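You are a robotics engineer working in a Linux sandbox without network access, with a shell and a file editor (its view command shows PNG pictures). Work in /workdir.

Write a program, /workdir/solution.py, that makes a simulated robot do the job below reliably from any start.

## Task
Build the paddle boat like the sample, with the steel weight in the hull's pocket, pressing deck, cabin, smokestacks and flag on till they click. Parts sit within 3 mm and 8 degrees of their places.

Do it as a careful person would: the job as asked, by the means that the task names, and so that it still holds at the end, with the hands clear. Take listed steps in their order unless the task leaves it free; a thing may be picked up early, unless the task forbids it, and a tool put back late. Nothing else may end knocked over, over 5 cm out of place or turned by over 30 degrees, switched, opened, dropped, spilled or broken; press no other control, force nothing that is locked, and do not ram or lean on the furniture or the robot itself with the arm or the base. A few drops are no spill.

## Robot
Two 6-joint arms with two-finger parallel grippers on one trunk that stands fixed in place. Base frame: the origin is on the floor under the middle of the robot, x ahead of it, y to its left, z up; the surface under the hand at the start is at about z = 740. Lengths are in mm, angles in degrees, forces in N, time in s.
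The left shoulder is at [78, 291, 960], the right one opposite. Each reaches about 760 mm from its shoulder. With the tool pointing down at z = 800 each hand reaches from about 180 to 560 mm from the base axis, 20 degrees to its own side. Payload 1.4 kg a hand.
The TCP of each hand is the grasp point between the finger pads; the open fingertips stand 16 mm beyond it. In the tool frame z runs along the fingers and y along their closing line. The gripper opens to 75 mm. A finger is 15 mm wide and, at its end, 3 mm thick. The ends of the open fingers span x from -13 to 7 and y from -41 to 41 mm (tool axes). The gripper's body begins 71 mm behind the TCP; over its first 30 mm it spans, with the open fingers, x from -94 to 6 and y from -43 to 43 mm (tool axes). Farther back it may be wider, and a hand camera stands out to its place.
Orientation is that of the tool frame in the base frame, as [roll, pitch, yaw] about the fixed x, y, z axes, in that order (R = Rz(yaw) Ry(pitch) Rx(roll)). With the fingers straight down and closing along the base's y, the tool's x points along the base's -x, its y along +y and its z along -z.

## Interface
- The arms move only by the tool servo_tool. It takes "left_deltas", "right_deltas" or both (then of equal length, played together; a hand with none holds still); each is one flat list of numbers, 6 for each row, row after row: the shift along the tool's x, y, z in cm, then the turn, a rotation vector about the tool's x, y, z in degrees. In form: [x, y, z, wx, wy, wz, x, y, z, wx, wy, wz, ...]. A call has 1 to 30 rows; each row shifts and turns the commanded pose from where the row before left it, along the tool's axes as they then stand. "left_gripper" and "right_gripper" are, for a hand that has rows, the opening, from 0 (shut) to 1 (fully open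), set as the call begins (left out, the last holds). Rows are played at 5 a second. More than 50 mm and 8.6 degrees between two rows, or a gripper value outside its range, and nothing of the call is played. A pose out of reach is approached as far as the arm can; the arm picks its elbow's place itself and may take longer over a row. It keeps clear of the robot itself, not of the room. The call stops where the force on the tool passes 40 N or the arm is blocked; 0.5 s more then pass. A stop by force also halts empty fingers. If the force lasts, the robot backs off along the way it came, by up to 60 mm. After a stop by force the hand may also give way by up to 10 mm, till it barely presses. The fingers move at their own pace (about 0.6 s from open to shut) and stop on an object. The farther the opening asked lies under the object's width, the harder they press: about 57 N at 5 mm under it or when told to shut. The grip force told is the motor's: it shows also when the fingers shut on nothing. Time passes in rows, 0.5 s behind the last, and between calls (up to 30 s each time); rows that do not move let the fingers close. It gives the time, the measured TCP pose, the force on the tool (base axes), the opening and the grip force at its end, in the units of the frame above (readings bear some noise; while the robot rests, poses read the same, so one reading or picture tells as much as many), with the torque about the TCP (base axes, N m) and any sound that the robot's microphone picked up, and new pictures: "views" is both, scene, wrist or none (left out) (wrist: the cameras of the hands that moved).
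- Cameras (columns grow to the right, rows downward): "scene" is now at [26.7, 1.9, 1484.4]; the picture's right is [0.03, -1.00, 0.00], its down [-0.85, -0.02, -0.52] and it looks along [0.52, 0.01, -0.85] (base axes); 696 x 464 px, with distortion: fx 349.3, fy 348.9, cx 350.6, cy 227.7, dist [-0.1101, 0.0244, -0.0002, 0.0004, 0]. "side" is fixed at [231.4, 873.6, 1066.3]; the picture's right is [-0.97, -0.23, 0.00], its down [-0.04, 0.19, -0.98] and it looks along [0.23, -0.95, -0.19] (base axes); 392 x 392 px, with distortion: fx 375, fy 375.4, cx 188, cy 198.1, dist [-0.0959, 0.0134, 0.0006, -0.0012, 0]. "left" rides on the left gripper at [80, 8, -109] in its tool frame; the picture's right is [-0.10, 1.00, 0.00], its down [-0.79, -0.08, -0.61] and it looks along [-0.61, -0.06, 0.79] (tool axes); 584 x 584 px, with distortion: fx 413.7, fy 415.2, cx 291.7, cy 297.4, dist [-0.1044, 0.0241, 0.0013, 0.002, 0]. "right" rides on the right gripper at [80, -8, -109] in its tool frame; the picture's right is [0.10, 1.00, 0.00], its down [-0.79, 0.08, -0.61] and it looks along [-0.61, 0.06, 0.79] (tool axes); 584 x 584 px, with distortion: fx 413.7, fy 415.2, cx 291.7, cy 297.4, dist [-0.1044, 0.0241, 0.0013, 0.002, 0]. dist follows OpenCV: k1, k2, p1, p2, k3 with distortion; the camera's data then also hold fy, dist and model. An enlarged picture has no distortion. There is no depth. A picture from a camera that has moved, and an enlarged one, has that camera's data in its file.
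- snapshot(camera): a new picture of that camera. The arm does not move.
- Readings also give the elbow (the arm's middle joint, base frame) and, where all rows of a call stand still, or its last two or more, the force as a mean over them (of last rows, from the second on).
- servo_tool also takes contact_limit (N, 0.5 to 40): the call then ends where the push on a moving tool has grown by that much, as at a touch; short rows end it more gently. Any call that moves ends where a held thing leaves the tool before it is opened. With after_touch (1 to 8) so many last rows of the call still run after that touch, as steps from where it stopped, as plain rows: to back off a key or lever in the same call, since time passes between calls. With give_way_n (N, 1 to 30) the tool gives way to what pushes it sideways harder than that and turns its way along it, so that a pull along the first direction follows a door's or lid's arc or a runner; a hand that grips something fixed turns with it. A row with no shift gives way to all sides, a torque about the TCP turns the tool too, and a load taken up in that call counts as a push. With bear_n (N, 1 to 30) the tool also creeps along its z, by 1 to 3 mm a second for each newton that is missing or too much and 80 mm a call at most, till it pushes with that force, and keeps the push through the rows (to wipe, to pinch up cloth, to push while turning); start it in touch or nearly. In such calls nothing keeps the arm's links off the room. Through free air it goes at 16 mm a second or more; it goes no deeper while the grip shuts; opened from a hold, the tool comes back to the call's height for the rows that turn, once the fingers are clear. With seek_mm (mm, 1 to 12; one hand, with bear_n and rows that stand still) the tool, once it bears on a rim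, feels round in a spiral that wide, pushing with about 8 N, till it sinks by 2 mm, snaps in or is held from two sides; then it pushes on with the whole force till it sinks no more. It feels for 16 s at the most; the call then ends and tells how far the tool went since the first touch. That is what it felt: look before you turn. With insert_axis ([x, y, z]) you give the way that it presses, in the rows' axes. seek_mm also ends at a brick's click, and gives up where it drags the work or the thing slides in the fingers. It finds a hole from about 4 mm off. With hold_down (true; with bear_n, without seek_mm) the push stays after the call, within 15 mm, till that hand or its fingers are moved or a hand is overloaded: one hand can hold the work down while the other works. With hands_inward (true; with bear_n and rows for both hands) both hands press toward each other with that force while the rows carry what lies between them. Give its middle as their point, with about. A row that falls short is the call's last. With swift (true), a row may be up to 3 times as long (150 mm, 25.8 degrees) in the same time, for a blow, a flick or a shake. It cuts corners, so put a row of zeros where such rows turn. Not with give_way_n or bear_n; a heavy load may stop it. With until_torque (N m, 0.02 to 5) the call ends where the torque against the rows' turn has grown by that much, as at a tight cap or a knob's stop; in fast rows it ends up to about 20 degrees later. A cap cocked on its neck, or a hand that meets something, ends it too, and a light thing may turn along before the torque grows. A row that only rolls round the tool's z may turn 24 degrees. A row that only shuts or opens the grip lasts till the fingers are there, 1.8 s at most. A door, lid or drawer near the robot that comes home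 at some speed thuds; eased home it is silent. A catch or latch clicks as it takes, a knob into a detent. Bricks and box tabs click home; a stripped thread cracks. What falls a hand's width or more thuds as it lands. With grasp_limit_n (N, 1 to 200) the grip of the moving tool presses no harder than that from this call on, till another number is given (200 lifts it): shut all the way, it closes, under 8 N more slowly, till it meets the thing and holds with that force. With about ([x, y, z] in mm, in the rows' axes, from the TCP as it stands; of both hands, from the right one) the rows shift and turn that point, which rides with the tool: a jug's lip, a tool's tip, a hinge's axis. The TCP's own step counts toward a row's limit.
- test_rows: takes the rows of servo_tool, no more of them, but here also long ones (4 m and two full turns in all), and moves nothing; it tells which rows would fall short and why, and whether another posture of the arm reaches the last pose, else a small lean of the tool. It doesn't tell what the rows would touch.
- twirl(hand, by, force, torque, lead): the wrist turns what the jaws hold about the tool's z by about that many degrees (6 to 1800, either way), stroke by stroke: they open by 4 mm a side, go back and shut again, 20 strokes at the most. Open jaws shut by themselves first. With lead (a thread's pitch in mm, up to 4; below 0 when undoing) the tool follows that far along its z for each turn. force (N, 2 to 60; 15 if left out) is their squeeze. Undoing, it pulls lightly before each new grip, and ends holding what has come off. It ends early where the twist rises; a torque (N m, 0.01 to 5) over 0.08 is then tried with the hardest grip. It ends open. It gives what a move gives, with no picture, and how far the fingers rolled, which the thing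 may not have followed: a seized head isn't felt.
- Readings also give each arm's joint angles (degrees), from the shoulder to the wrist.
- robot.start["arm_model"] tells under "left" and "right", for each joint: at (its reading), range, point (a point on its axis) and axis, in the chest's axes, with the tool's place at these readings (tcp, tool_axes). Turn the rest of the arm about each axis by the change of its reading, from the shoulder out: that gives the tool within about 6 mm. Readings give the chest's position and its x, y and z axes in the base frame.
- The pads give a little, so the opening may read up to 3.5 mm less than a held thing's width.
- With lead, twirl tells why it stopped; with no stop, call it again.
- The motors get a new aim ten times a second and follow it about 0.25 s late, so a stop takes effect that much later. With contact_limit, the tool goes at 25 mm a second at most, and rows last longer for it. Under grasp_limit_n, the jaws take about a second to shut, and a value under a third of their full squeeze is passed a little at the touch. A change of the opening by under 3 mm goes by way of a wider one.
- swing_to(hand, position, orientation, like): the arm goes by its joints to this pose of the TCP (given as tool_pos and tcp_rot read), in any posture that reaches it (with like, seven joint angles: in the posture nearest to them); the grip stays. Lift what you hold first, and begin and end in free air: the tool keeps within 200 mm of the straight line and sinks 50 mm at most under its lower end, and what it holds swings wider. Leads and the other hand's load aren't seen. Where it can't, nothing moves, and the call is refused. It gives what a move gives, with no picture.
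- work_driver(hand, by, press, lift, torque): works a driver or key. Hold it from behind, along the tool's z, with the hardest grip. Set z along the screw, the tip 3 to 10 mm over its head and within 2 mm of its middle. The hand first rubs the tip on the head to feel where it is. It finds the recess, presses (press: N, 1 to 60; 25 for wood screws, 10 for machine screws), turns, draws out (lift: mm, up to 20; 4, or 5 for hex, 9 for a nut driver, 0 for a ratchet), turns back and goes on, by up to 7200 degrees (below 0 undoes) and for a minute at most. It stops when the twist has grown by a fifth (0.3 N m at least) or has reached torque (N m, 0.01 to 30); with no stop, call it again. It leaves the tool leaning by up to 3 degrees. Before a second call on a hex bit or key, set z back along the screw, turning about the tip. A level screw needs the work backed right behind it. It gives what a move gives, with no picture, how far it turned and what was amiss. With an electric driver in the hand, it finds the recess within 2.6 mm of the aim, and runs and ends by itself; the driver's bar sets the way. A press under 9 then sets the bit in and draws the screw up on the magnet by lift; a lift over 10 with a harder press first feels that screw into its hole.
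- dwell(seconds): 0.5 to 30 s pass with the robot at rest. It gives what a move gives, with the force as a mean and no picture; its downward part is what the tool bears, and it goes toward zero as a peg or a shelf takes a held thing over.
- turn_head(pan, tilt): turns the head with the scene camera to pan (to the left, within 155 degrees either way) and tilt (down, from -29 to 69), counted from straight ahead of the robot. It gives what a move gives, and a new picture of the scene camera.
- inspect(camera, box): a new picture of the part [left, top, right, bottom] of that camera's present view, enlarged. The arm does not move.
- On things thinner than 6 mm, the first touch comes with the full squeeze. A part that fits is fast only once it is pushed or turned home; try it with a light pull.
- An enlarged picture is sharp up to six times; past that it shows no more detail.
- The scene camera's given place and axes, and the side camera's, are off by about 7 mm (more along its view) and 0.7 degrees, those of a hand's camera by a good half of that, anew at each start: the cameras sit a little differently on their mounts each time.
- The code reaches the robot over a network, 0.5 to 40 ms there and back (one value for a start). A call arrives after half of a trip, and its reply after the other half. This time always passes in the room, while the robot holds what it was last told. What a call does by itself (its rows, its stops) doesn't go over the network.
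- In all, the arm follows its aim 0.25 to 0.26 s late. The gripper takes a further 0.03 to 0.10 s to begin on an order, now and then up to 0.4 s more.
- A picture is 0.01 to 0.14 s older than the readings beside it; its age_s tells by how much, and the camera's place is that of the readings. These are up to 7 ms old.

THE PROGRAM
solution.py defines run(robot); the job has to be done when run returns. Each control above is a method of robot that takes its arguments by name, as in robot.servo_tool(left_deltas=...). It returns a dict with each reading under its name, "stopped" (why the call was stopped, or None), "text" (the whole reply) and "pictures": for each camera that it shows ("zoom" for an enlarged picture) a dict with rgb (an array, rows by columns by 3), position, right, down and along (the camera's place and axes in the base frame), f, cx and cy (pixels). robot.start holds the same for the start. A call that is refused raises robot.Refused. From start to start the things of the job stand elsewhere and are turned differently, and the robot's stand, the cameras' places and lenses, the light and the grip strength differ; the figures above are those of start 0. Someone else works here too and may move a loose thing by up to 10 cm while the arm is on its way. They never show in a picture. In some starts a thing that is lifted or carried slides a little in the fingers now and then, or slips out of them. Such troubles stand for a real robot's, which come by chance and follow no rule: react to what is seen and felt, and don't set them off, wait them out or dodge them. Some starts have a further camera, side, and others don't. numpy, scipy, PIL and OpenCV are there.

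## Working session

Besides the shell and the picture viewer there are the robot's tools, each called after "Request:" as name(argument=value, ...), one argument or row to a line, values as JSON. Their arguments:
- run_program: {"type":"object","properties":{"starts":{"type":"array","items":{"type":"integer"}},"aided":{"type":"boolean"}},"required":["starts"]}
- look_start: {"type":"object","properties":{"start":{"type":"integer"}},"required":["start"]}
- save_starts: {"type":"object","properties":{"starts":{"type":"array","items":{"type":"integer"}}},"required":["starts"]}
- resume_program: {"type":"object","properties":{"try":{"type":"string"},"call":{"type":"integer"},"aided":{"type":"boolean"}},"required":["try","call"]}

Start 0 reads:
time_s: 0.0
left_tool_pos: [298.8, 147.6, 970.8]
left_tcp_rot: [-179.3, 0.3, 179.7]
left_contact_force: [-0.8, 0.0, -0.6]
left_torque: [-0.02, -0.03, 0.0]
left_opening: 75.0
left_finger_force: 0.1
left_joint angles: [28.1, 10.2, 0.0, 95.6, 73.7, 89.6, 27.8]
left_elbow: [118.9, 269.1, 1220.1]
right_tool_pos: [315.8, -110.8, 970.7]
right_tcp_rot: [180.0, 0.5, -179.8]
right_contact_force: [-0.5, -0.4, -0.7]
right_torque: [0.01, 0.02, 0.0]
right_opening: 75.0
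right_finger_force: 0.1
right_joint angles: [32.4, 17.8, 0.0, 85.9, 75.9, 90.3, 32.2]
right_elbow: [145.1, -245.9, 1211.1]
chest position: [0.1, -0.0, 960.1]
chest axes: [[1.0, 0.0, 0.0], [0.0, 1.0, 0.0], [0.0, 0.0, 1.0]]
head pan, tilt: [1.5, 58.5]
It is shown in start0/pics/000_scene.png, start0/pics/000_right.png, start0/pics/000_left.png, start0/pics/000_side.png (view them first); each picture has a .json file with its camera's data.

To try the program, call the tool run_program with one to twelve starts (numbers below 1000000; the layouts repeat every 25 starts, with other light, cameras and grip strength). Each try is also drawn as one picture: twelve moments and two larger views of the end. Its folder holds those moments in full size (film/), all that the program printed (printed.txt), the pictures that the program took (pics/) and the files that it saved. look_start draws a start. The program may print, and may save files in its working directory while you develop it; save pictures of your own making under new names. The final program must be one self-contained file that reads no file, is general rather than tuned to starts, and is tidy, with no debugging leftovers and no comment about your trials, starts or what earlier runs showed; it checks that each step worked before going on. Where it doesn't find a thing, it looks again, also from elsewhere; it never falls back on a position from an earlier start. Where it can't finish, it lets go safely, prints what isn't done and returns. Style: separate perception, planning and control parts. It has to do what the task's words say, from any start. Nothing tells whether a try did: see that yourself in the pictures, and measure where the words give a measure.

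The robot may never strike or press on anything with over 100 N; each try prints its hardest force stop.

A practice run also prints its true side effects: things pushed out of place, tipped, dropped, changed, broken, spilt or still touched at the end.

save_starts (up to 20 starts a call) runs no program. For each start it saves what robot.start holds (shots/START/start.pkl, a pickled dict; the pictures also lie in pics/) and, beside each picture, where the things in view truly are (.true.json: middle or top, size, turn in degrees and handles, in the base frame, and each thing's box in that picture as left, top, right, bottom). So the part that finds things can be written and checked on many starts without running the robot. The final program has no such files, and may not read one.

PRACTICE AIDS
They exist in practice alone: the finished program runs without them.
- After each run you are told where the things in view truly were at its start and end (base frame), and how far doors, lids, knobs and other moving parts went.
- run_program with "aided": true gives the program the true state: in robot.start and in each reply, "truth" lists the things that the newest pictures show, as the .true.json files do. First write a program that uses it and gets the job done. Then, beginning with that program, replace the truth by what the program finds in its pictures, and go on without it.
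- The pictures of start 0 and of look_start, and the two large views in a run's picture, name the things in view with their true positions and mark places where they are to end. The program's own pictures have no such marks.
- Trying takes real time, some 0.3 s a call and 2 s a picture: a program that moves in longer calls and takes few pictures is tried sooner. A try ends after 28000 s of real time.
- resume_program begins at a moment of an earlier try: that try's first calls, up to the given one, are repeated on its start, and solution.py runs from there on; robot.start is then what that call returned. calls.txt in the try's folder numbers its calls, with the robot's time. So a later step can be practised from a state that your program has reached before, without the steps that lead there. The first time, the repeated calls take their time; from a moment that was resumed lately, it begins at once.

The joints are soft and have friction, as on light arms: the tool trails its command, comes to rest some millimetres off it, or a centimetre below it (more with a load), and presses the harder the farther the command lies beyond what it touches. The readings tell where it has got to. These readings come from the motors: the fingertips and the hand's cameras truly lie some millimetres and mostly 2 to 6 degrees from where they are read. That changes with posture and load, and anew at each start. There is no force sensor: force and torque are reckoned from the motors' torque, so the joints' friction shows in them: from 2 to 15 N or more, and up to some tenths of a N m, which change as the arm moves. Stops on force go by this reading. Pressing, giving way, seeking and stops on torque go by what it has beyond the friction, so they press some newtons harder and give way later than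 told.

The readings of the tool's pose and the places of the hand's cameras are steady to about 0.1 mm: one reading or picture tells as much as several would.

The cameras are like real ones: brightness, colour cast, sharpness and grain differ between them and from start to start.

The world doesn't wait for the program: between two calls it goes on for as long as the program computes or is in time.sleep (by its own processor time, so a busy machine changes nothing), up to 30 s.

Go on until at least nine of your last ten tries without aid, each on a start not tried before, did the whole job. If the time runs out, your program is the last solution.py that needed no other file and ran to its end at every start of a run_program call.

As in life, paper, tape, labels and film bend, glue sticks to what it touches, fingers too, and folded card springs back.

```bash
cd /workdir; ls -laR . | head -50; cat start0/pics/*.json; nproc; free -g; python3 -c "import cv2, scipy, numpy, sys; print(cv2.__version__, scipy.__version__, numpy.__version__, sys.version)"
```

```text
.:
total 16
drwxr-xr-x  4 agent agent 4096 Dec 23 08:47 .
drwxr-xr-x 22 root  root  4096 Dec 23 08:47 ..
drwxr-xr-x  2 agent agent 4096 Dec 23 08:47 pics
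drwxr-xr-x  3 agent agent 4096 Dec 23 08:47 start0

./pics:
total 8
drwxr-xr-x 2 agent agent 4096 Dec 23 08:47 .
drwxr-xr-x 4 agent agent 4096 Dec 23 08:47 ..

./start0:
total 12
drwxr-xr-x 3 agent agent 4096 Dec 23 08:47 .
drwxr-xr-x 4 agent agent 4096 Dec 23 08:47 ..
drwxr-xr-x 2 agent agent 4096 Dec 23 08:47 pics

./start0/pics:
total 1508
drwxr-xr-x 2 agent agent   4096 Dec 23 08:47 .
drwxr-xr-x 3 agent agent   4096 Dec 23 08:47 ..
-rw-r--r-- 1 agent agent    274 Jan  1  1970 000_left.json
-rw-r--r-- 1 agent agent 396750 Jan  1  1970 000_left.png
-rw-r--r-- 1 agent agent    272 Jan  1  1970 000_right.json
-rw-r--r-- 1 agent agent 457910 Jan  1  1970 000_right.png
-rw-r--r-- 1 agent agent    271 Jan  1  1970 000_scene.json
-rw-r--r-- 1 agent agent 427429 Jan  1  1970 000_scene.png
-rw-r--r-- 1 agent agent    276 Jan  1  1970 000_side.json
-rw-r--r-- 1 agent agent 232733 Jan  1  1970 000_side.png
{"position": [217.8, 157.6, 1079.5], "right": [0.1036, 0.9946, -0.0108], "down": [0.7834, -0.0748, 0.6171], "along": [0.6129, -0.0724, -0.7868], "f": 413.7, "cx": 291.7, "cy": 297.4, "fy": 415.2, "dist": [-0.1044, 0.0241, 0.0013, 0.002, 0], "model": "radial", "age_s": 0.09}{"position": [234.4, -119.1, 1079.2], "right": [-0.1006, 0.9949, -0.001], "down": [0.782, 0.0797, 0.6182], "along": [0.6151, 0.0614, -0.786], "f": 413.7, "cx": 291.7, "cy": 297.4, "fy": 415.2, "dist": [-0.1044, 0.0241, 0.0013, 0.002, 0], "model": "radial", "age_s": 0.103}{"position": [26.7, 1.9, 1484.4], "right": [0.0267, -0.9996, 0.0], "down": [-0.8521, -0.0227, -0.523], "along": [0.5228, 0.0139, -0.8524], "f": 349.3, "cx": 350.6, "cy": 227.7, "fy": 348.9, "dist": [-0.1101, 0.0244, -0.0002, 0.0004, 0], "model": "radial", "age_s": 0.101}{"position": [231.4, 873.6, 1066.3], "right": [-0.9724, -0.2332, 0.0], "down":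 [-0.0445, 0.1855, -0.9816], "along": [0.2289, -0.9546, -0.1907], "f": 375.0, "cx": 188.0, "cy": 198.1, "fy": 375.4, "dist": [-0.0959, 0.0134, 0.0006, -0.0012, 0], "model": "radial", "age_s": 0.078}2
               total        used        free      shared  buff/cache   available
Mem:               3           0           3           0           0           3
Swap:              0           0           0
4.12.0 1.16.1 2.3.5 3.13.15 (main, Aug  5 2026, 12:25:43) [GCC 15.3.0]
```

View /workdir/start0/pics/000_scene.png

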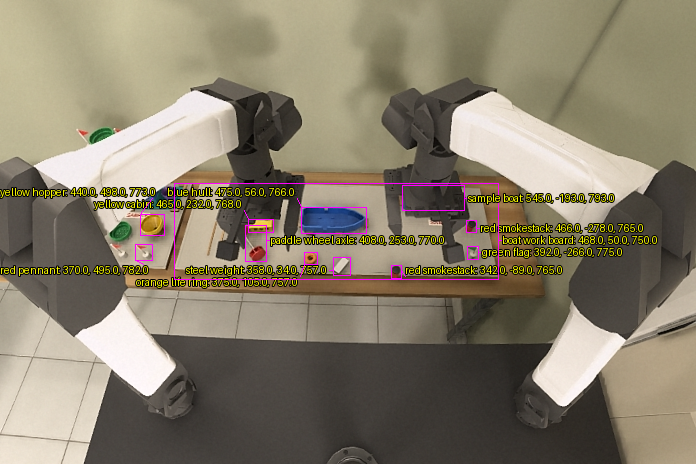

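View /workdir/start0/pics/000_right.png

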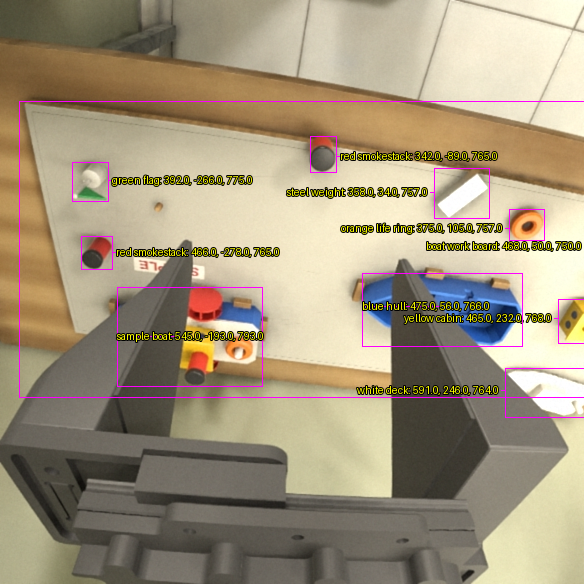

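View /workdir/start0/pics/000_left.png

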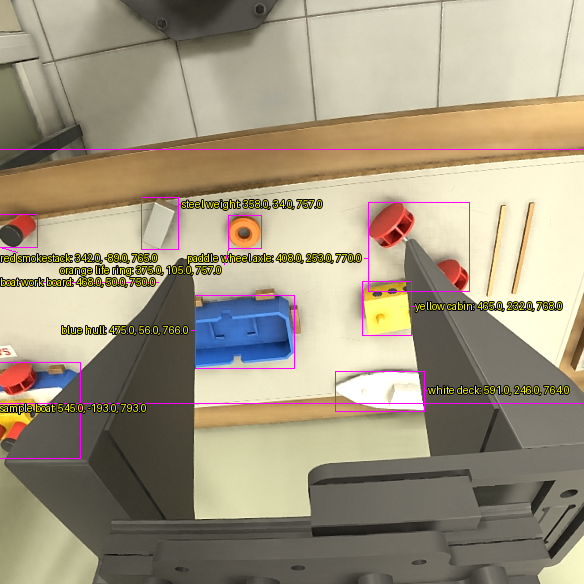

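View /workdir/start0/pics/000_side.png

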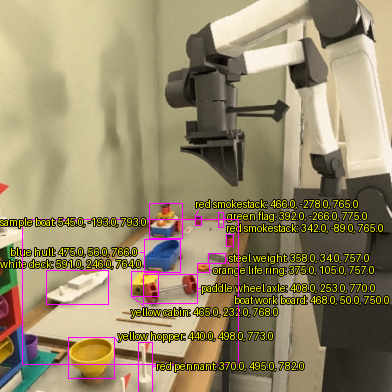

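Request:
save_starts(
  starts=[0,1,2,3,4,5,6,7,8,9,10,11,12,13,14,15,16,17,18,19],
)

```text
shots/0: start.pkl, pics/000_scene.true.json, pics/000_right.true.json, pics/000_left.true.json, pics/000_side.true.json
shots/1: start.pkl, pics/000_scene.true.json, pics/000_right.true.json, pics/000_left.true.json, pics/000_side.true.json
shots/2: start.pkl, pics/000_scene.true.json, pics/000_right.true.json, pics/000_left.true.json, pics/000_side.true.json
shots/3: start.pkl, pics/000_scene.true.json, pics/000_right.true.json, pics/000_left.true.json, pics/000_side.true.json
shots/4: start.pkl, pics/000_scene.true.json, pics/000_right.true.json, pics/000_left.true.json, pics/000_side.true.json
shots/5: start.pkl, pics/000_scene.true.json, pics/000_right.true.json, pics/000_left.true.json, pics/000_side.true.json
shots/6: start.pkl, pics/000_scene.true.json, pics/000_right.true.json, pics/000_left.true.json, pics/000_side.true.json
shots/7: start.pkl, pics/000_scene.true.json, pics/000_right.true.json, pics/000_left.true.json, pics/000_side.true.json
shots/8: start.pkl, pics/000_scene.true.json, pics/000_right.true.json, pics/000_left.true.json, pics/000_side.true.json
shots/9: start.pkl, pics/000_scene.true.json, pics/000_right.true.json, pics/000_left.true.json, pics/000_side.true.json
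shots/10: start.pkl, pics/000_scene.true.json, pics/000_right.true.json, pics/000_left.true.json, pics/000_side.true.json
shots/11: start.pkl, pics/000_scene.true.json, pics/000_right.true.json, pics/000_left.true.json, pics/000_side.true.json
shots/12: start.pkl, pics/000_scene.true.json, pics/000_right.true.json, pics/000_left.true.json, pics/000_side.true.json
shots/13: start.pkl, pics/000_scene.true.json, pics/000_right.true.json, pics/000_left.true.json, pics/000_side.true.json
shots/14: start.pkl, pics/000_scene.true.json, pics/000_right.true.json, pics/000_left.true.json, pics/000_side.true.json
shots/15: start.pkl, pics/000_scene.true.json, pics/000_right.true.json, pics/000_left.true.json, pics/000_side.true.json
shots/16: start.pkl, pics/000_scene.true.json, pics/000_right.true.json, pics/000_left.true.json, pics/000_side.true.json
shots/17: start.pkl, pics/000_scene.true.json, pics/000_right.true.json, pics/000_left.true.json, pics/000_side.true.json
shots/18: start.pkl, pics/000_scene.true.json, pics/000_right.true.json, pics/000_left.true.json, pics/000_side.true.json
shots/19: start.pkl, pics/000_scene.true.json, pics/000_right.true.json, pics/000_left.true.json, pics/000_side.true.json
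```

Request:
save_starts(
  starts=[20,21,22,23,24],
)

```text
shots/20: start.pkl, pics/000_scene.true.json, pics/000_right.true.json, pics/000_left.true.json, pics/000_side.true.json
shots/21: start.pkl, pics/000_scene.true.json, pics/000_right.true.json, pics/000_left.true.json, pics/000_side.true.json
shots/22: start.pkl, pics/000_scene.true.json, pics/000_right.true.json, pics/000_left.true.json, pics/000_side.true.json
shots/23: start.pkl, pics/000_scene.true.json, pics/000_right.true.json, pics/000_left.true.json, pics/000_side.true.json
shots/24: start.pkl, pics/000_scene.true.json, pics/000_right.true.json, pics/000_left.true.json, pics/000_side.true.json
```

```bash
cd /workdir; ls -R shots/0; for f in shots/0/pics/*.true.json; do echo $f; cat $f; echo; done; python3 -c "
import pickle
d=pickle.load(open('shots/0/start.pkl','rb'))
for k,v in d.items():
    if k=='pictures':
        for c,p in v.items(): print(c,{a:(b.shape if a=='rgb' else b) for a,b in p.items()})
    else: print(k,repr(v))
"
```

```text
shots/0:
pics
start.pkl

shots/0/pics:
000_left.json
000_left.png
000_left.true.json
000_right.json
000_right.png
000_right.true.json
000_scene.json
000_scene.png
000_scene.true.json
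000_side.json
000_side.png
000_side.true.json
shots/0/pics/000_left.true.json
{"time_s": 0.0, "things": [{"name": "steel weight", "centre": [358.0, 34.0, 757.0], "size": [40.0, 18.0, 11.0], "yaw": -34.0, "tilt": 0, "foot_top_z": [752.0, 763.0], "box": [141, 197, 178, 249]}, {"name": "paddle wheel axle", "centre": [408.0, 253.0, 770.0], "size": [36.0, 92.0, 36.0], "yaw": 130.0, "tilt": 167, "foot_top_z": [748.0, 792.0], "box": [368, 202, 469, 291]}, {"name": "orange life ring", "centre": [375.0, 105.0, 757.0], "size": [28.0, 28.0, 10.0], "yaw": -118.0, "tilt": 0, "foot_top_z": [752.0, 762.0], "box": [228, 215, 261, 248]}, {"name": "white deck", "centre": [591.0, 246.0, 764.0], "size": [154.0, 58.0, 24.0], "yaw": -102.0, "tilt": 0, "foot_top_z": [752.0, 776.0], "box": [335, 371, 424, 411]}, {"name": "yellow cabin", "centre": [465.0, 232.0, 768.0], "size": [56.0, 40.0, 32.0], "yaw": -85.0, "tilt": 0, "foot_top_z": [752.0, 784.0], "box": [362, 281, 411, 335]}, {"name": "red smokestack", "centre": [342.0, -89.0, 765.0], "size": [19.0, 19.0, 27.0], "yaw": 144.0, "tilt": 0, "foot_top_z": [752.0, 779.0], "box": [-2, 214, 37, 247]}, {"name": "red smokestack", "centre": [466.0, -278.0, 765.0], "size": [19.0, 19.0, 27.0], "yaw": -60.0, "tilt": 0, "foot_top_z": [752.0, 779.0]}, {"name": "green flag", "centre": [392.0, -266.0, 775.0], "size": [30.0, 16.0, 47.0], "yaw": 78.0, "tilt": 0, "foot_top_z": [752.0, 799.0]}, {"name": "blue hull", "centre": [475.0, 56.0, 766.0], "size": [154.0, 58.0, 28.0], "yaw": -90.0, "tilt": 0, "foot_top_z": [752.0, 780.0], "box": [195, 295, 294, 368]}, {"name": "boat work board", "centre": [468.0, 50.0, 750.0], "size": [756.0, 255.0, 20.0], "yaw": -90.0, "tilt": 0, "foot_top_z": [740.0, 760.0], "box": [-16, 149, 603, 403]}, {"name": "sample boat", "centre":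 [545.0, -193.0, 793.0], "size": [154.0, 92.0, 82.0], "yaw": -90.0, "tilt": 0, "foot_top_z": [752.0, 834.0], "box": [-17, 362, 80, 458]}, {"name": "red pennant", "centre": [370.0, 495.0, 782.0], "size": [30.0, 16.0, 61.0], "yaw": -90.0, "tilt": 0, "foot_top_z": [752.0, 813.0]}, {"name": "yellow hopper", "centre": [440.0, 498.0, 773.0], "size": [54.0, 54.0, 40.0], "yaw": -90.0, "tilt": 0, "foot_top_z": [753.0, 793.0]}]}
shots/0/pics/000_right.true.json
{"time_s": 0.0, "things": [{"name": "steel weight", "centre": [358.0, 34.0, 757.0], "size": [40.0, 18.0, 11.0], "yaw": -34.0, "tilt": 0, "foot_top_z": [752.0, 763.0], "box": [434, 168, 489, 218]}, {"name": "paddle wheel axle", "centre": [408.0, 253.0, 770.0], "size": [36.0, 92.0, 36.0], "yaw": 130.0, "tilt": 167, "foot_top_z": [748.0, 792.0]}, {"name": "orange life ring", "centre": [375.0, 105.0, 757.0], "size": [28.0, 28.0, 10.0], "yaw": -118.0, "tilt": 0, "foot_top_z": [752.0, 762.0], "box": [509, 209, 544, 240]}, {"name": "white deck", "centre": [591.0, 246.0, 764.0], "size": [154.0, 58.0, 24.0], "yaw": -102.0, "tilt": 0, "foot_top_z": [752.0, 776.0], "box": [505, 368, 597, 417]}, {"name": "yellow cabin", "centre": [465.0, 232.0, 768.0], "size": [56.0, 40.0, 32.0], "yaw": -85.0, "tilt": 0, "foot_top_z": [752.0, 784.0], "box": [558, 299, 604, 343]}, {"name": "red smokestack", "centre": [342.0, -89.0, 765.0], "size": [19.0, 19.0, 27.0], "yaw": 144.0, "tilt": 0, "foot_top_z": [752.0, 779.0], "box": [310, 136, 336, 172]}, {"name": "red smokestack", "centre": [466.0, -278.0, 765.0], "size": [19.0, 19.0, 27.0], "yaw": -60.0, "tilt": 0, "foot_top_z": [752.0, 779.0], "box": [81, 236, 112, 269]}, {"name": "green flag", "centre": [392.0, -266.0, 775.0], "size": [30.0, 16.0, 47.0], "yaw": 78.0, "tilt": 0, "foot_top_z": [752.0, 799.0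], "box": [72, 162, 108, 201]}, {"name": "blue hull", "centre": [475.0, 56.0, 766.0], "size": [154.0, 58.0, 28.0], "yaw": -90.0, "tilt": 0, "foot_top_z": [752.0, 780.0], "box": [362, 273, 522, 346]}, {"name": "boat work board", "centre": [468.0, 50.0, 750.0], "size": [756.0, 255.0, 20.0], "yaw": -90.0, "tilt": 0, "foot_top_z": [740.0, 760.0], "box": [19, 101, 603, 397]}, {"name": "sample boat", "centre": [545.0, -193.0, 793.0], "size": [154.0, 92.0, 82.0], "yaw": -90.0, "tilt": 0, "foot_top_z": [752.0, 834.0], "box": [117, 287, 262, 386]}, {"name": "red pennant", "centre": [370.0, 495.0, 782.0], "size": [30.0, 16.0, 61.0], "yaw": -90.0, "tilt": 0, "foot_top_z": [752.0, 813.0]}, {"name": "yellow hopper", "centre": [440.0, 498.0, 773.0], "size": [54.0, 54.0, 40.0], "yaw": -90.0, "tilt": 0, "foot_top_z": [753.0, 793.0]}]}
shots/0/pics/000_scene.true.json
{"time_s": 0.0, "things": [{"name": "steel weight", "centre": [358.0, 34.0, 757.0], "size": [40.0, 18.0, 11.0], "yaw": -34.0, "tilt": 0, "foot_top_z": [752.0, 763.0], "box": [333, 257, 350, 275]}, {"name": "paddle wheel axle", "centre": [408.0, 253.0, 770.0], "size": [36.0, 92.0, 36.0], "yaw": 130.0, "tilt": 167, "foot_top_z": [748.0, 792.0], "box": [245, 225, 266, 261]}, {"name": "orange life ring", "centre": [375.0, 105.0, 757.0], "size": [28.0, 28.0, 10.0], "yaw": -118.0, "tilt": 0, "foot_top_z": [752.0, 762.0], "box": [304, 252, 317, 264]}, {"name": "white deck", "centre": [591.0, 246.0, 764.0], "size": [154.0, 58.0, 24.0], "yaw": -102.0, "tilt": 0, "foot_top_z": [752.0, 776.0]}, {"name": "yellow cabin", "centre": [465.0, 232.0, 768.0], "size": [56.0, 40.0, 32.0], "yaw": -85.0, "tilt": 0, "foot_top_z": [752.0, 784.0], "box": [248, 219, 273, 232]}, {"name": "red smokestack", "centre": [342.0, -89.0, 765.0], "size": [19.0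, 19.0, 27.0], "yaw": 144.0, "tilt": 0, "foot_top_z": [752.0, 779.0], "box": [391, 265, 401, 278]}, {"name": "red smokestack", "centre": [466.0, -278.0, 765.0], "size": [19.0, 19.0, 27.0], "yaw": -60.0, "tilt": 0, "foot_top_z": [752.0, 779.0], "box": [466, 220, 476, 232]}, {"name": "green flag", "centre": [392.0, -266.0, 775.0], "size": [30.0, 16.0, 47.0], "yaw": 78.0, "tilt": 0, "foot_top_z": [752.0, 799.0], "box": [467, 246, 478, 259]}, {"name": "blue hull", "centre": [475.0, 56.0, 766.0], "size": [154.0, 58.0, 28.0], "yaw": -90.0, "tilt": 0, "foot_top_z": [752.0, 780.0], "box": [301, 207, 366, 233]}, {"name": "boat work board", "centre": [468.0, 50.0, 750.0], "size": [756.0, 255.0, 20.0], "yaw": -90.0, "tilt": 0, "foot_top_z": [740.0, 760.0], "box": [174, 183, 498, 279]}, {"name": "sample boat", "centre": [545.0, -193.0, 793.0], "size": [154.0, 92.0, 82.0], "yaw": -90.0, "tilt": 0, "foot_top_z": [752.0, 834.0], "box": [402, 185, 464, 210]}, {"name": "red pennant", "centre": [370.0, 495.0, 782.0], "size": [30.0, 16.0, 61.0], "yaw": -90.0, "tilt": 0, "foot_top_z": [752.0, 813.0], "box": [135, 244, 152, 260]}, {"name": "yellow hopper", "centre": [440.0, 498.0, 773.0], "size": [54.0, 54.0, 40.0], "yaw": -90.0, "tilt": 0, "foot_top_z": [753.0, 793.0], "box": [140, 214, 164, 235]}]}
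shots/0/pics/000_side.true.json
{"time_s": 0.0, "things": [{"name": "steel weight", "centre": [358.0, 34.0, 757.0], "size": [40.0, 18.0, 11.0], "yaw": -34.0, "tilt": 0, "foot_top_z": [752.0, 763.0], "box": [208, 253, 225, 263]}, {"name": "paddle wheel axle", "centre": [408.0, 253.0, 770.0], "size": [36.0, 92.0, 36.0], "yaw": 130.0, "tilt": 167, "foot_top_z": [748.0, 792.0], "box": [143, 274, 197, 303]}, {"name": "orange life ring", "centre": [375.0, 105.0, 757.0], "size": [28.0, 28.0, 10.0], "yaw": -118.0, "tilt": 0, "foot_top_z": [752.0, 762.0], "box": [197, 263, 209, 272]}, {"name": "white deck", "centre": [591.0, 246.0, 764.0], "size": [154.0, 58.0, 24.0], "yaw": -102.0, "tilt": 0, "foot_top_z": [752.0, 776.0], "box": [46, 270, 108, 304]}, {"name": "yellow cabin", "centre": [465.0, 232.0, 768.0], "size": [56.0, 40.0, 32.0], "yaw": -85.0, "tilt": 0, "foot_top_z": [752.0, 784.0], "box": [131, 271, 158, 296]}, {"name": "red smokestack", "centre": [342.0, -89.0, 765.0], "size": [19.0, 19.0, 27.0], "yaw": 144.0, "tilt": 0, "foot_top_z": [752.0, 779.0], "box": [226, 234, 233, 246]}, {"name": "red smokestack", "centre": [466.0, -278.0, 765.0], "size": [19.0, 19.0, 27.0], "yaw": -60.0, "tilt": 0, "foot_top_z": [752.0, 779.0], "box": [195, 216, 201, 225]}, {"name": "green flag", "centre": [392.0, -266.0, 775.0], "size": [30.0, 16.0, 47.0], "yaw": 78.0, "tilt": 0, "foot_top_z": [752.0, 799.0], "box": [218, 212, 223, 227]}, {"name": "blue hull", "centre": [475.0, 56.0, 766.0], "size": [154.0, 58.0, 28.0], "yaw": -90.0, "tilt": 0, "foot_top_z": [752.0, 780.0], "box": [144, 239, 180, 272]}, {"name": "boat work board", "centre": [468.0, 50.0, 750.0], "size": [756.0, 255.0, 20.0], "yaw": -90.0, "tilt": 0, "foot_top_z": [740.0, 760.0], "box": [22, 219, 238, 364]}, {"name": "sample boat",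 "centre": [545.0, -193.0, 793.0], "size": [154.0, 92.0, 82.0], "yaw": -90.0, "tilt": 0, "foot_top_z": [752.0, 834.0], "box": [149, 203, 182, 238]}, {"name": "red pennant", "centre": [370.0, 495.0, 782.0], "size": [30.0, 16.0, 61.0], "yaw": -90.0, "tilt": 0, "foot_top_z": [752.0, 813.0], "box": [138, 342, 152, 393]}, {"name": "yellow hopper", "centre": [440.0, 498.0, 773.0], "size": [54.0, 54.0, 40.0], "yaw": -90.0, "tilt": 0, "foot_top_z": [753.0, 793.0], "box": [68, 337, 114, 378]}]}
stopped None
text 'time_s: 0.0\nleft_tool_pos: [298.8, 147.6, 970.8]\nleft_tcp_rot: [-179.3, 0.3, 179.7]\nleft_contact_force: [-0.8, 0.0, -0.6]\nleft_torque: [-0.02, -0.03, 0.0]\nleft_opening: 75.0\nleft_finger_force: 0.1\nleft_joint angles: [28.1, 10.2, 0.0, 95.6, 73.7, 89.6, 27.8]\nleft_elbow: [118.9, 269.1, 1220.1]\nright_tool_pos: [315.8, -110.8, 970.7]\nright_tcp_rot: [180.0, 0.5, -179.8]\nright_contact_force: [-0.5, -0.4, -0.7]\nright_torque: [0.01, 0.02, 0.0]\nright_opening: 75.0\nright_finger_force: 0.1\nright_joint angles: [32.4, 17.8, 0.0, 85.9, 75.9, 90.3, 32.2]\nright_elbow: [145.1, -245.9, 1211.1]\nchest position: [0.1, -0.0, 960.1]\nchest axes: [[1.0, 0.0, 0.0], [0.0, 1.0, 0.0], [0.0, 0.0, 1.0]]\nhead pan, tilt: [1.5, 58.5]'
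time_s 0.0
left_tool_pos [298.8, 147.6, 970.8]
left_tcp_rot [-179.3, 0.3, 179.7]
left_contact_force [-0.8, 0.0, -0.6]
left_torque [-0.02, -0.03, 0.0]
left_opening 75.0
left_finger_force 0.1
left_joint angles [28.1, 10.2, 0.0, 95.6, 73.7, 89.6, 27.8]
left_elbow [118.9, 269.1, 1220.1]
right_tool_pos [315.8, -110.8, 970.7]
right_tcp_rot [180.0, 0.5, -179.8]
right_contact_force [-0.5, -0.4, -0.7]
right_torque [0.01, 0.02, 0.0]
right_opening 75.0
right_finger_force 0.1
right_joint angles [32.4, 17.8, 0.0, 85.9, 75.9, 90.3, 32.2]
right_elbow [145.1, -245.9, 1211.1]
chest position [0.1, -0.0, 960.1]
chest axes [[1.0, 0.0, 0.0], [0.0, 1.0, 0.0], [0.0, 0.0, 1.0]]
head pan, tilt [1.5, 58.5]
scene {'position': array([  26.7,    1.9, 1484.4]), 'right': array([ 0.0267, -0.9996,  0.    ]), 'down': array([-0.8521, -0.0227, -0.523 ]), 'along': array([ 0.5228,  0.0139, -0.8524]), 'f': 349.3, 'cx': 350.6, 'cy': 227.7, 'fy': 348.9, 'dist': array([-0.1101,  0.0244, -0.0002,  0.0004,  0.    ]), 'model': 'radial', 'age_s': 0.101, 'rgb': (464, 696, 3)}
right {'position': array([ 234.4, -119.1, 1079.2]), 'right': array([-0.1006,  0.9949, -0.001 ]), 'down': array([0.782 , 0.0797, 0.6182]), 'along': array([ 0.6151,  0.0614, -0.786 ]), 'f': 413.7, 'cx': 291.7, 'cy': 297.4, 'fy': 415.2, 'dist': array([-0.1044,  0.0241,  0.0013,  0.002 ,  0.    ]), 'model': 'radial', 'age_s': 0.103, 'rgb': (584, 584, 3)}
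left {'position': array([ 217.8,  157.6, 1079.5]), 'right': array([ 0.1036,  0.9946, -0.0108]), 'down': array([ 0.7834, -0.0748,  0.6171]), 'along': array([ 0.6129, -0.0724, -0.7868]), 'f': 413.7, 'cx': 291.7, 'cy': 297.4, 'fy': 415.2, 'dist': array([-0.1044,  0.0241,  0.0013,  0.002 ,  0.    ]), 'model': 'radial', 'age_s': 0.09, 'rgb': (584, 584, 3)}
side {'position': array([ 231.4,  873.6, 1066.3]), 'right': array([-0.9724, -0.2332,  0.    ]), 'down': array([-0.0445,  0.1855, -0.9816]), 'along': array([ 0.2289, -0.9546, -0.1907]), 'f': 375.0, 'cx': 188.0, 'cy': 198.1, 'fy': 375.4, 'dist': array([-0.0959,  0.0134,  0.0006, -0.0012,  0.    ]), 'model': 'radial', 'age_s': 0.078, 'rgb': (392, 392, 3)}
arm_model {'left': {'at': [28.15, 10.18, 0.0, 95.55, 73.67, 89.56, 27.82], 'range': [[-148.0, 173.0], [-88.0, 118.0], [0.0, 0.0], [2.0, 175.0], [-88.0, 88.0], [2.0, 178.0], [-118.0, 118.0]], 'point': [[60.0, 300.0, -40.9], [77.6, 290.5, 0.0], [77.6, 290.5, 0.0], [118.8, 268.5, 259.8], [341.0, 149.6, 251.2], [376.6, 130.6, 177.6], [341.9, 148.8, 141.9]], 'axis': [[0.0, 0.0, -1.0], [0.4718, 0.8817, 0.0], [0.0, 0.0, 0.0], [0.4718, 0.8817, 0.0], [0.4718, 0.8817, 0.0], [0.8817, -0.4717, 0.0104], [-0.0055, 0.0118, 0.9999]], 'slides': [False, False, False, False, False, False, False], 'tcp': [298.7, 147.5, 10.6], 'tool_axes': [[-1.0, 0.0057, -0.0056], [0.0057, 0.9999, -0.0117], [0.0055, -0.0118, -0.9999]]}, 'right': {'at': [32.39, 17.81, 0.0, 85.92, 75.9, 90.28, 32.19], 'range': [[-148.0, 173.0], [-88.0, 118.0], [0.0, 0.0], [2.0, 175.0], [-88.0, 88.0], [2.0, 178.0], [-118.0, 118.0]], 'point': [[60.0, -300.0, -40.9], [76.9, -289.3, 0.0], [76.9, -289.3, 0.0], [145.1, -246.0, 251.4], [358.1, -110.9, 251.5], [391.8, -89.5, 177.8], [358.8, -110.7, 142.2]], 'axis': [[0.0, 0.0, 1.0], [-0.5356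, 0.8445, 0.0], [0.0, 0.0, 0.0], [-0.5356, 0.8445, 0.0], [-0.5356, 0.8445, 0.0], [-0.8444, -0.5356, -0.0065], [0.0081, -0.0006, -1.0]], 'slides': [False, False, False, False, False, False, False], 'tcp': [315.8, -110.9, 10.8], 'tool_axes': [[-1.0, -0.0033, -0.0081], [-0.0033, 1.0, -0.0006], [0.0081, -0.0006, -1.0]]}}
```

```bash
cd /workdir; python3 -c "
import json,glob,pickle
for s in range(25):
    T={}
    for f in glob.glob(f'shots/{s}/pics/*.true.json'):
        for t in json.load(open(f))['things']:
            T[(t['name'],tuple(t['centre']))]=t
    d=pickle.load(open(f'shots/{s}/start.pkl','rb'))
    print('==',s,list(d['pictures']),d['left_tool_pos'],d['right_tool_pos'],d['chest position'],d['head pan, tilt'])
    for k,t in sorted(T.items()):
        print('   ',t['name'],t['centre'],t['size'],t['yaw'],t['tilt'])
" > all_truth.txt; head -150 all_truth.txt
```

```text
== 0 ['scene', 'right', 'left', 'side'] [298.8, 147.6, 970.8] [315.8, -110.8, 970.7] [0.1, -0.0, 960.1] [1.5, 58.5]
    blue hull [475.0, 56.0, 766.0] [154.0, 58.0, 28.0] -90.0 0
    boat work board [468.0, 50.0, 750.0] [756.0, 255.0, 20.0] -90.0 0
    green flag [392.0, -266.0, 775.0] [30.0, 16.0, 47.0] 78.0 0
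    orange life ring [375.0, 105.0, 757.0] [28.0, 28.0, 10.0] -118.0 0
    paddle wheel axle [408.0, 253.0, 770.0] [36.0, 92.0, 36.0] 130.0 167
    red pennant [370.0, 495.0, 782.0] [30.0, 16.0, 61.0] -90.0 0
    red smokestack [342.0, -89.0, 765.0] [19.0, 19.0, 27.0] 144.0 0
    red smokestack [466.0, -278.0, 765.0] [19.0, 19.0, 27.0] -60.0 0
    sample boat [545.0, -193.0, 793.0] [154.0, 92.0, 82.0] -90.0 0
    steel weight [358.0, 34.0, 757.0] [40.0, 18.0, 11.0] -34.0 0
    white deck [591.0, 246.0, 764.0] [154.0, 58.0, 24.0] -102.0 0
    yellow cabin [465.0, 232.0, 768.0] [56.0, 40.0, 32.0] -85.0 0
    yellow hopper [440.0, 498.0, 773.0] [54.0, 54.0, 40.0] -90.0 0
== 1 ['scene', 'right', 'left', 'side'] [289.9, 417.3, 968.8] [318.4, -232.6, 970.4] [0.1, 0.1, 959.9] [-17.5, 66.9]
    boat work board [518.0, -100.0, 750.0] [756.0, 255.0, 20.0] -90.0 0
    green flag [365.0, -217.0, 763.0] [30.0, 16.0, 47.0] -41.0 0
    green sieve [482.0, 443.0, 760.0] [54.0, 54.0, 17.0] -90.0 0
    orange life ring [459.0, -395.0, 757.0] [28.0, 28.0, 10.0] 172.0 0
    paddle wheel axle [674.0, -35.0, 758.0] [36.0, 92.0, 36.0] -7.0 170
    purple pail [422.0, 482.0, 766.0] [32.0, 30.0, 28.0] -90.0 0
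    red pennant [420.0, 345.0, 782.0] [30.0, 16.0, 61.0] -90.0 0
    red pennant [420.0, 408.0, 782.0] [30.0, 16.0, 61.0] -90.0 0
    red smokestack [419.0, -117.0, 765.0] [19.0, 19.0, 27.0] 36.0 0
    red smokestack [422.0, -294.0, 765.0] [19.0, 19.0, 27.0] -95.0 0
    sample mill [593.0, 389.0, 878.0] [141.0, 72.0, 251.0] -90.0 0
    steel weight [377.0, 96.0, 753.0] [40.0, 18.0, 11.0] 144.0 21
    white catch pan [430.0, 555.0, 760.0] [44.0, 50.0, 16.0] -2.0 0
    white deck [595.0, 136.0, 764.0] [154.0, 58.0, 24.0] -93.0 0
    yellow cabin [669.0, 171.0, 756.0] [56.0, 40.0, 32.0] -80.0 0
    yellow hopper [490.0, 348.0, 773.0] [54.0, 54.0, 40.0] -90.0 0
== 2 ['scene', 'right', 'left', 'side'] [316.2, 346.8, 967.7] [211.3, -327.4, 968.2] [0.1, -0.2, 960.0] [-31.3, 64.1]
    blue hull [411.0, -260.0, 766.0] [154.0, 58.0, 28.0] -135.0 0
    boat work board [401.0, -260.0, 750.0] [756.0, 255.0, 20.0] -135.0 0
    green flag [409.0, -367.0, 775.0] [30.0, 16.0, 47.0] 149.0 0
    orange life ring [282.0, -250.0, 757.0] [28.0, 28.0, 10.0] 170.0 0
    paddle wheel axle [568.0, 59.0, 765.0] [36.0, 92.0, 36.0] -157.0 13
    red pennant [647.0, 124.0, 782.0] [30.0, 16.0, 61.0] -135.0 0
    red smokestack [181.0, -471.0, 765.0] [19.0, 19.0, 27.0] 65.0 0
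    red smokestack [353.0, -228.0, 765.0] [19.0, 19.0, 27.0] 155.0 0
    sample boat [284.0, -487.0, 793.0] [154.0, 92.0, 82.0] -135.0 0
    steel weight [600.0, -260.0, 753.0] [40.0, 18.0, 11.0] 109.0 21
    white deck [599.0, -168.0, 764.0] [154.0, 58.0, 24.0] -41.0 0
    yellow cabin [475.0, -351.0, 768.0] [56.0, 40.0, 32.0] 30.0 0
== 3 ['scene', 'right', 'left', 'side'] [306.6, 375.7, 968.0] [302.0, -252.6, 970.3] [-0.0, -0.1, 959.8] [-9.4, 57.6]
    boat work board [467.0, -100.0, 750.0] [756.0, 255.0, 20.0] -90.0 0
    green flag [389.0, -238.0, 775.0] [30.0, 16.0, 47.0] -7.0 0
    green sieve [432.0, 443.0, 760.0] [54.0, 54.0, 17.0] -90.0 0
    orange life ring [321.0, -305.0, 745.0] [28.0, 28.0, 10.0] -32.0 0
    paddle wheel axle [449.0, 219.0, 770.0] [36.0, 92.0, 36.0] 89.0 0
    purple pail [372.0, 482.0, 766.0] [32.0, 30.0, 28.0] -90.0 0
    red pennant [370.0, 345.0, 782.0] [30.0, 16.0, 61.0] -90.0 0
    red pennant [370.0, 408.0, 782.0] [30.0, 16.0, 61.0] -90.0 0
    red smokestack [422.0, -450.0, 765.0] [19.0, 19.0, 27.0] -42.0 0
    red smokestack [473.0, 27.0, 765.0] [19.0, 19.0, 27.0] 60.0 0
    sample mill [543.0, 389.0, 878.0] [141.0, 72.0, 251.0] -90.0 0
    steel weight [354.0, -148.0, 757.0] [40.0, 18.0, 11.0] 38.0 0
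    white catch pan [380.0, 555.0, 760.0] [44.0, 50.0, 16.0] -2.0 0
    white deck [603.0, 6.0, 762.0] [154.0, 58.0, 24.0] 77.0 22
    yellow cabin [349.0, 226.0, 768.0] [56.0, 40.0, 32.0] 169.0 0
    yellow hopper [440.0, 348.0, 773.0] [54.0, 54.0, 40.0] -90.0 0
== 4 ['scene', 'right', 'left', 'side'] [311.2, 120.9, 994.9] [310.8, -118.5, 970.9] [0.0, -0.0, 959.9] [12.9, 58.6]
    blue hull [575.0, 56.0, 766.0] [154.0, 58.0, 28.0] -90.0 0
    boat work board [568.0, 50.0, 750.0] [756.0, 255.0, 20.0] -90.0 0
    green flag [496.0, -204.0, 775.0] [30.0, 16.0, 47.0] -48.0 0
    orange life ring [648.0, 38.0, 757.0] [28.0, 28.0, 10.0] -43.0 0
    paddle wheel axle [481.0, 318.0, 770.0] [36.0, 92.0, 36.0] -140.0 0
    red smokestack [448.0, -216.0, 765.0] [19.0, 19.0, 27.0] 132.0 0
    red smokestack [514.0, -267.0, 765.0] [19.0, 19.0, 27.0] -155.0 0
    sample boat [645.0, -193.0, 793.0] [154.0, 92.0, 82.0] -90.0 0
    steel weight [464.0, 35.0, 757.0] [40.0, 18.0, 11.0] -87.0 0
    white deck [678.0, 233.0, 764.0] [154.0, 58.0, 24.0] 105.0 0
    yellow cabin [451.0, 214.0, 768.0] [56.0, 40.0, 32.0] 41.0 0
== 5 ['scene', 'right', 'left', 'side'] [285.4, 427.9, 968.8] [285.5, -172.4, 1017.0] [0.0, 0.1, 960.0] [-5.0, 61.4]
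    green flag [334.0, -210.0, 775.0] [30.0, 16.0, 47.0] -174.0 0
    green sieve [432.0, 493.0, 760.0] [54.0, 54.0, 17.0] -90.0 0
    orange life ring [344.0, -87.0, 757.0] [28.0, 28.0, 10.0] 146.0 0
    paddle wheel axle [455.0, 319.0, 769.0] [36.0, 92.0, 36.0] -118.0 122
    purple pail [372.0, 532.0, 766.0] [32.0, 30.0, 28.0] -90.0 0
    red pennant [370.0, 395.0, 782.0] [30.0, 16.0, 61.0] -90.0 0
    red pennant [370.0, 458.0, 782.0] [30.0, 16.0, 61.0] -90.0 0
    red smokestack [373.0, 17.0, 765.0] [19.0, 19.0, 27.0] 120.0 0
    red smokestack [456.0, -311.0, 765.0] [19.0, 19.0, 27.0] 64.0 0
    sample mill [543.0, 439.0, 878.0] [141.0, 72.0, 251.0] -90.0 0
    steel weight [383.0, 78.0, 757.0] [40.0, 18.0, 11.0] -111.0 0
    teal mill foot [465.0, 629.0, 767.0] [132.0, 72.0, 30.0] -90.0 0
    white catch pan [380.0, 605.0, 760.0] [44.0, 50.0, 16.0] -2.0 0
    white deck [551.0, 151.0, 764.0] [154.0, 58.0, 24.0] 108.0 0
    yellow cabin [571.0, -1.0, 768.0] [56.0, 40.0, 32.0] -4.0 0
    yellow hopper [440.0, 398.0, 773.0] [54.0, 54.0, 40.0] -90.0 0
== 6 ['scene', 'right', 'left', 'side'] [276.3, 188.4, 1010.4] [310.8, -121.8, 970.8] [0.3, 0.0, 960.1] [1.4, 63.5]
    blue hull [425.0, 6.0, 766.0] [154.0, 58.0, 28.0] -90.0 0
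    boat work board [418.0, 0.0, 750.0] [756.0, 255.0, 20.0] -90.0 0
    green flag [321.0, -337.0, 775.0] [30.0, 16.0, 47.0] -147.0 0
    green sieve [382.0, 543.0, 760.0] [54.0, 54.0, 17.0] -90.0 0
    orange life ring [335.0, -225.0, 757.0] [28.0, 28.0, 10.0] 157.0 0
    paddle wheel axle [309.0, 313.0, 770.0] [36.0, 92.0, 36.0] -17.0 0
    red pennant [320.0, 445.0, 782.0] [30.0, 16.0, 61.0] -90.0 0
    red pennant [320.0, 508.0, 782.0] [30.0, 16.0, 61.0] -90.0 0
    red smokestack [265.0, 162.0, 753.0] [19.0, 19.0, 27.0] 35.0 0
    red smokestack [505.0, 129.0, 765.0] [19.0, 19.0, 27.0] 134.0 0
    sample boat [495.0, -243.0, 793.0] [154.0, 92.0, 82.0] -90.0 0
    sample mill [493.0, 489.0, 878.0] [141.0, 72.0, 251.0] -90.0 0
    steel weight [384.0, 196.0, 757.0] [40.0, 18.0, 11.0] -21.0 0
    white deck [495.0, 236.0, 764.0] [154.0, 58.0, 24.0] -93.0 0
    yellow cabin [506.0, 55.0, 768.0] [56.0, 40.0, 32.0] 102.0 0
    yellow hopper [390.0, 448.0, 773.0] [54.0, 54.0, 40.0] -90.0 0
== 7 ['scene', 'right', 'left', 'side'] [264.2, 66.3, 1011.2] [296.2, -153.5, 971.0] [0.2, 0.1, 960.2] [-11.0, 58.9]
    blue hull [525.0, -94.0, 766.0] [154.0, 58.0, 28.0] -90.0 0
    boat work board [518.0, -100.0, 750.0] [756.0, 255.0, 20.0] -90.0 0
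    green flag [396.0, -245.0, 775.0] [30.0, 16.0, 47.0] 103.0 0
    orange life ring [435.0, -164.0, 757.0] [28.0, 28.0, 10.0] 68.0 0
    paddle wheel axle [482.0, 217.0, 771.0] [36.0, 92.0, 36.0] 47.0 12
    red pennant [420.0, 345.0, 782.0] [30.0, 16.0, 61.0] -90.0 0
    red smokestack [413.0, -359.0, 765.0] [19.0, 19.0, 27.0] -163.0 0
    red smokestack [431.0, 42.0, 765.0] [19.0, 19.0, 27.0] -122.0 0
    sample boat [595.0, -343.0, 793.0] [154.0, 92.0, 82.0] -90.0 0
    steel weight [364.0, -68.0, 745.0] [40.0, 18.0, 11.0] -71.0 0
    white deck [595.0, 136.0, 764.0] [154.0, 58.0, 24.0] -93.0 0
    yellow cabin [503.0, 51.0, 768.0] [56.0, 40.0, 32.0] -49.0 0
    yellow hopper [490.0, 348.0, 773.0] [54.0, 54.0, 40.0] -90.0 0
== 8 ['scene', 'right', 'left', 'side'] [364.2, 235.0, 970.6] [258.9, -90.6, 1007.4] [0.2, -0.2, 960.0] [2.4, 58.1]
    blue hull [525.0, 56.0, 766.0] [154.0, 58.0, 28.0] -90.0 0
    boat work board [518.0, 50.0, 750.0] [756.0, 255.0, 20.0] -90.0 0
    green flag [432.0, -281.0, 775.0] [30.0, 16.0, 47.0] -167.0 0
    green sieve [482.0, 593.0, 760.0] [54.0, 54.0, 17.0] -90.0 0
    orange life ring [610.0, 56.0, 757.0] [28.0, 28.0, 10.0] 174.0 0
    paddle wheel axle [421.0, 378.0, 770.0] [36.0, 92.0, 36.0] -69.0 0
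    red pennant [420.0, 495.0, 782.0] [30.0, 16.0, 61.0] -90.0 0
    red pennant [420.0, 558.0, 782.0] [30.0, 16.0, 61.0] -90.0 0
    red smokestack [473.0, -52.0, 765.0] [19.0, 19.0, 27.0] -45.0 0
    red smokestack [510.0, -206.0, 765.0] [19.0, 19.0, 27.0] -130.0 0
    sample boat [595.0, -193.0, 793.0] [154.0, 92.0, 82.0] -90.0 0
    sample mill [593.0, 539.0, 878.0] [141.0, 72.0, 251.0] -90.0 0
    steel weight [460.0, 27.0, 757.0] [40.0, 18.0, 11.0] -175.0 0
    white deck [457.0, 247.0, 764.0] [154.0, 58.0, 24.0] -116.0 0
    yellow cabin [598.0, 153.0, 768.0] [56.0, 40.0, 32.0] 80.0 0
    yellow hopper [490.0, 498.0, 773.0] [54.0, 54.0, 40.0] -90.0 0
== 9 ['scene', 'right', 'left', 'side'] [341.7, 199.3, 970.3] [261.8, -79.4, 1004.5] [0.0, 0.0, 960.1] [10.2, 59.4]
    blue hull [475.0, 6.0, 766.0] [154.0, 58.0, 28.0] -90.0 0
    boat work board [468.0, 0.0, 750.0] [756.0, 255.0, 20.0] -90.0 0
    green flag [439.0, -220.0, 775.0] [30.0, 16.0, 47.0] -7.0 0
    green sieve [432.0, 543.0, 760.0] [54.0, 54.0, 17.0] -90.0 0
    orange life ring [353.0, -262.0, 757.0] [28.0, 28.0, 10.0] 28.0 0
    paddle wheel axle [511.0, 351.0, 770.0] [36.0, 92.0, 36.0] 87.0 0
    red pennant [370.0, 445.0, 782.0] [30.0, 16.0, 61.0] -90.0 0
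    red pennant [370.0, 508.0, 782.0] [30.0, 16.0, 61.0] -90.0 0
    red smokestack [353.0, 35.0, 765.0] [19.0, 19.0, 27.0] 66.0 0
    red smokestack [458.0, 201.0, 765.0] [19.0, 19.0, 27.0] -56.0 0
    sample boat [545.0, -243.0, 793.0] [154.0, 92.0, 82.0] -90.0 0
```

```bash
cd /workdir; mkdir -p v; python3 -c "
import cv2,numpy as np
for k in range(2):
    ims=[cv2.resize(cv2.imread(f'shots/{s}/pics/000_scene.png')[130:330,70:620],None,fx=1.2,fy=1.2) for s in range(12*k,12*k+12)]
    cv2.imwrite(f'v/m{k}.png',np.vstack([np.hstack(ims[i*3:i*3+3]) for i in range(4)]))
"
```

```text
(no output)
```

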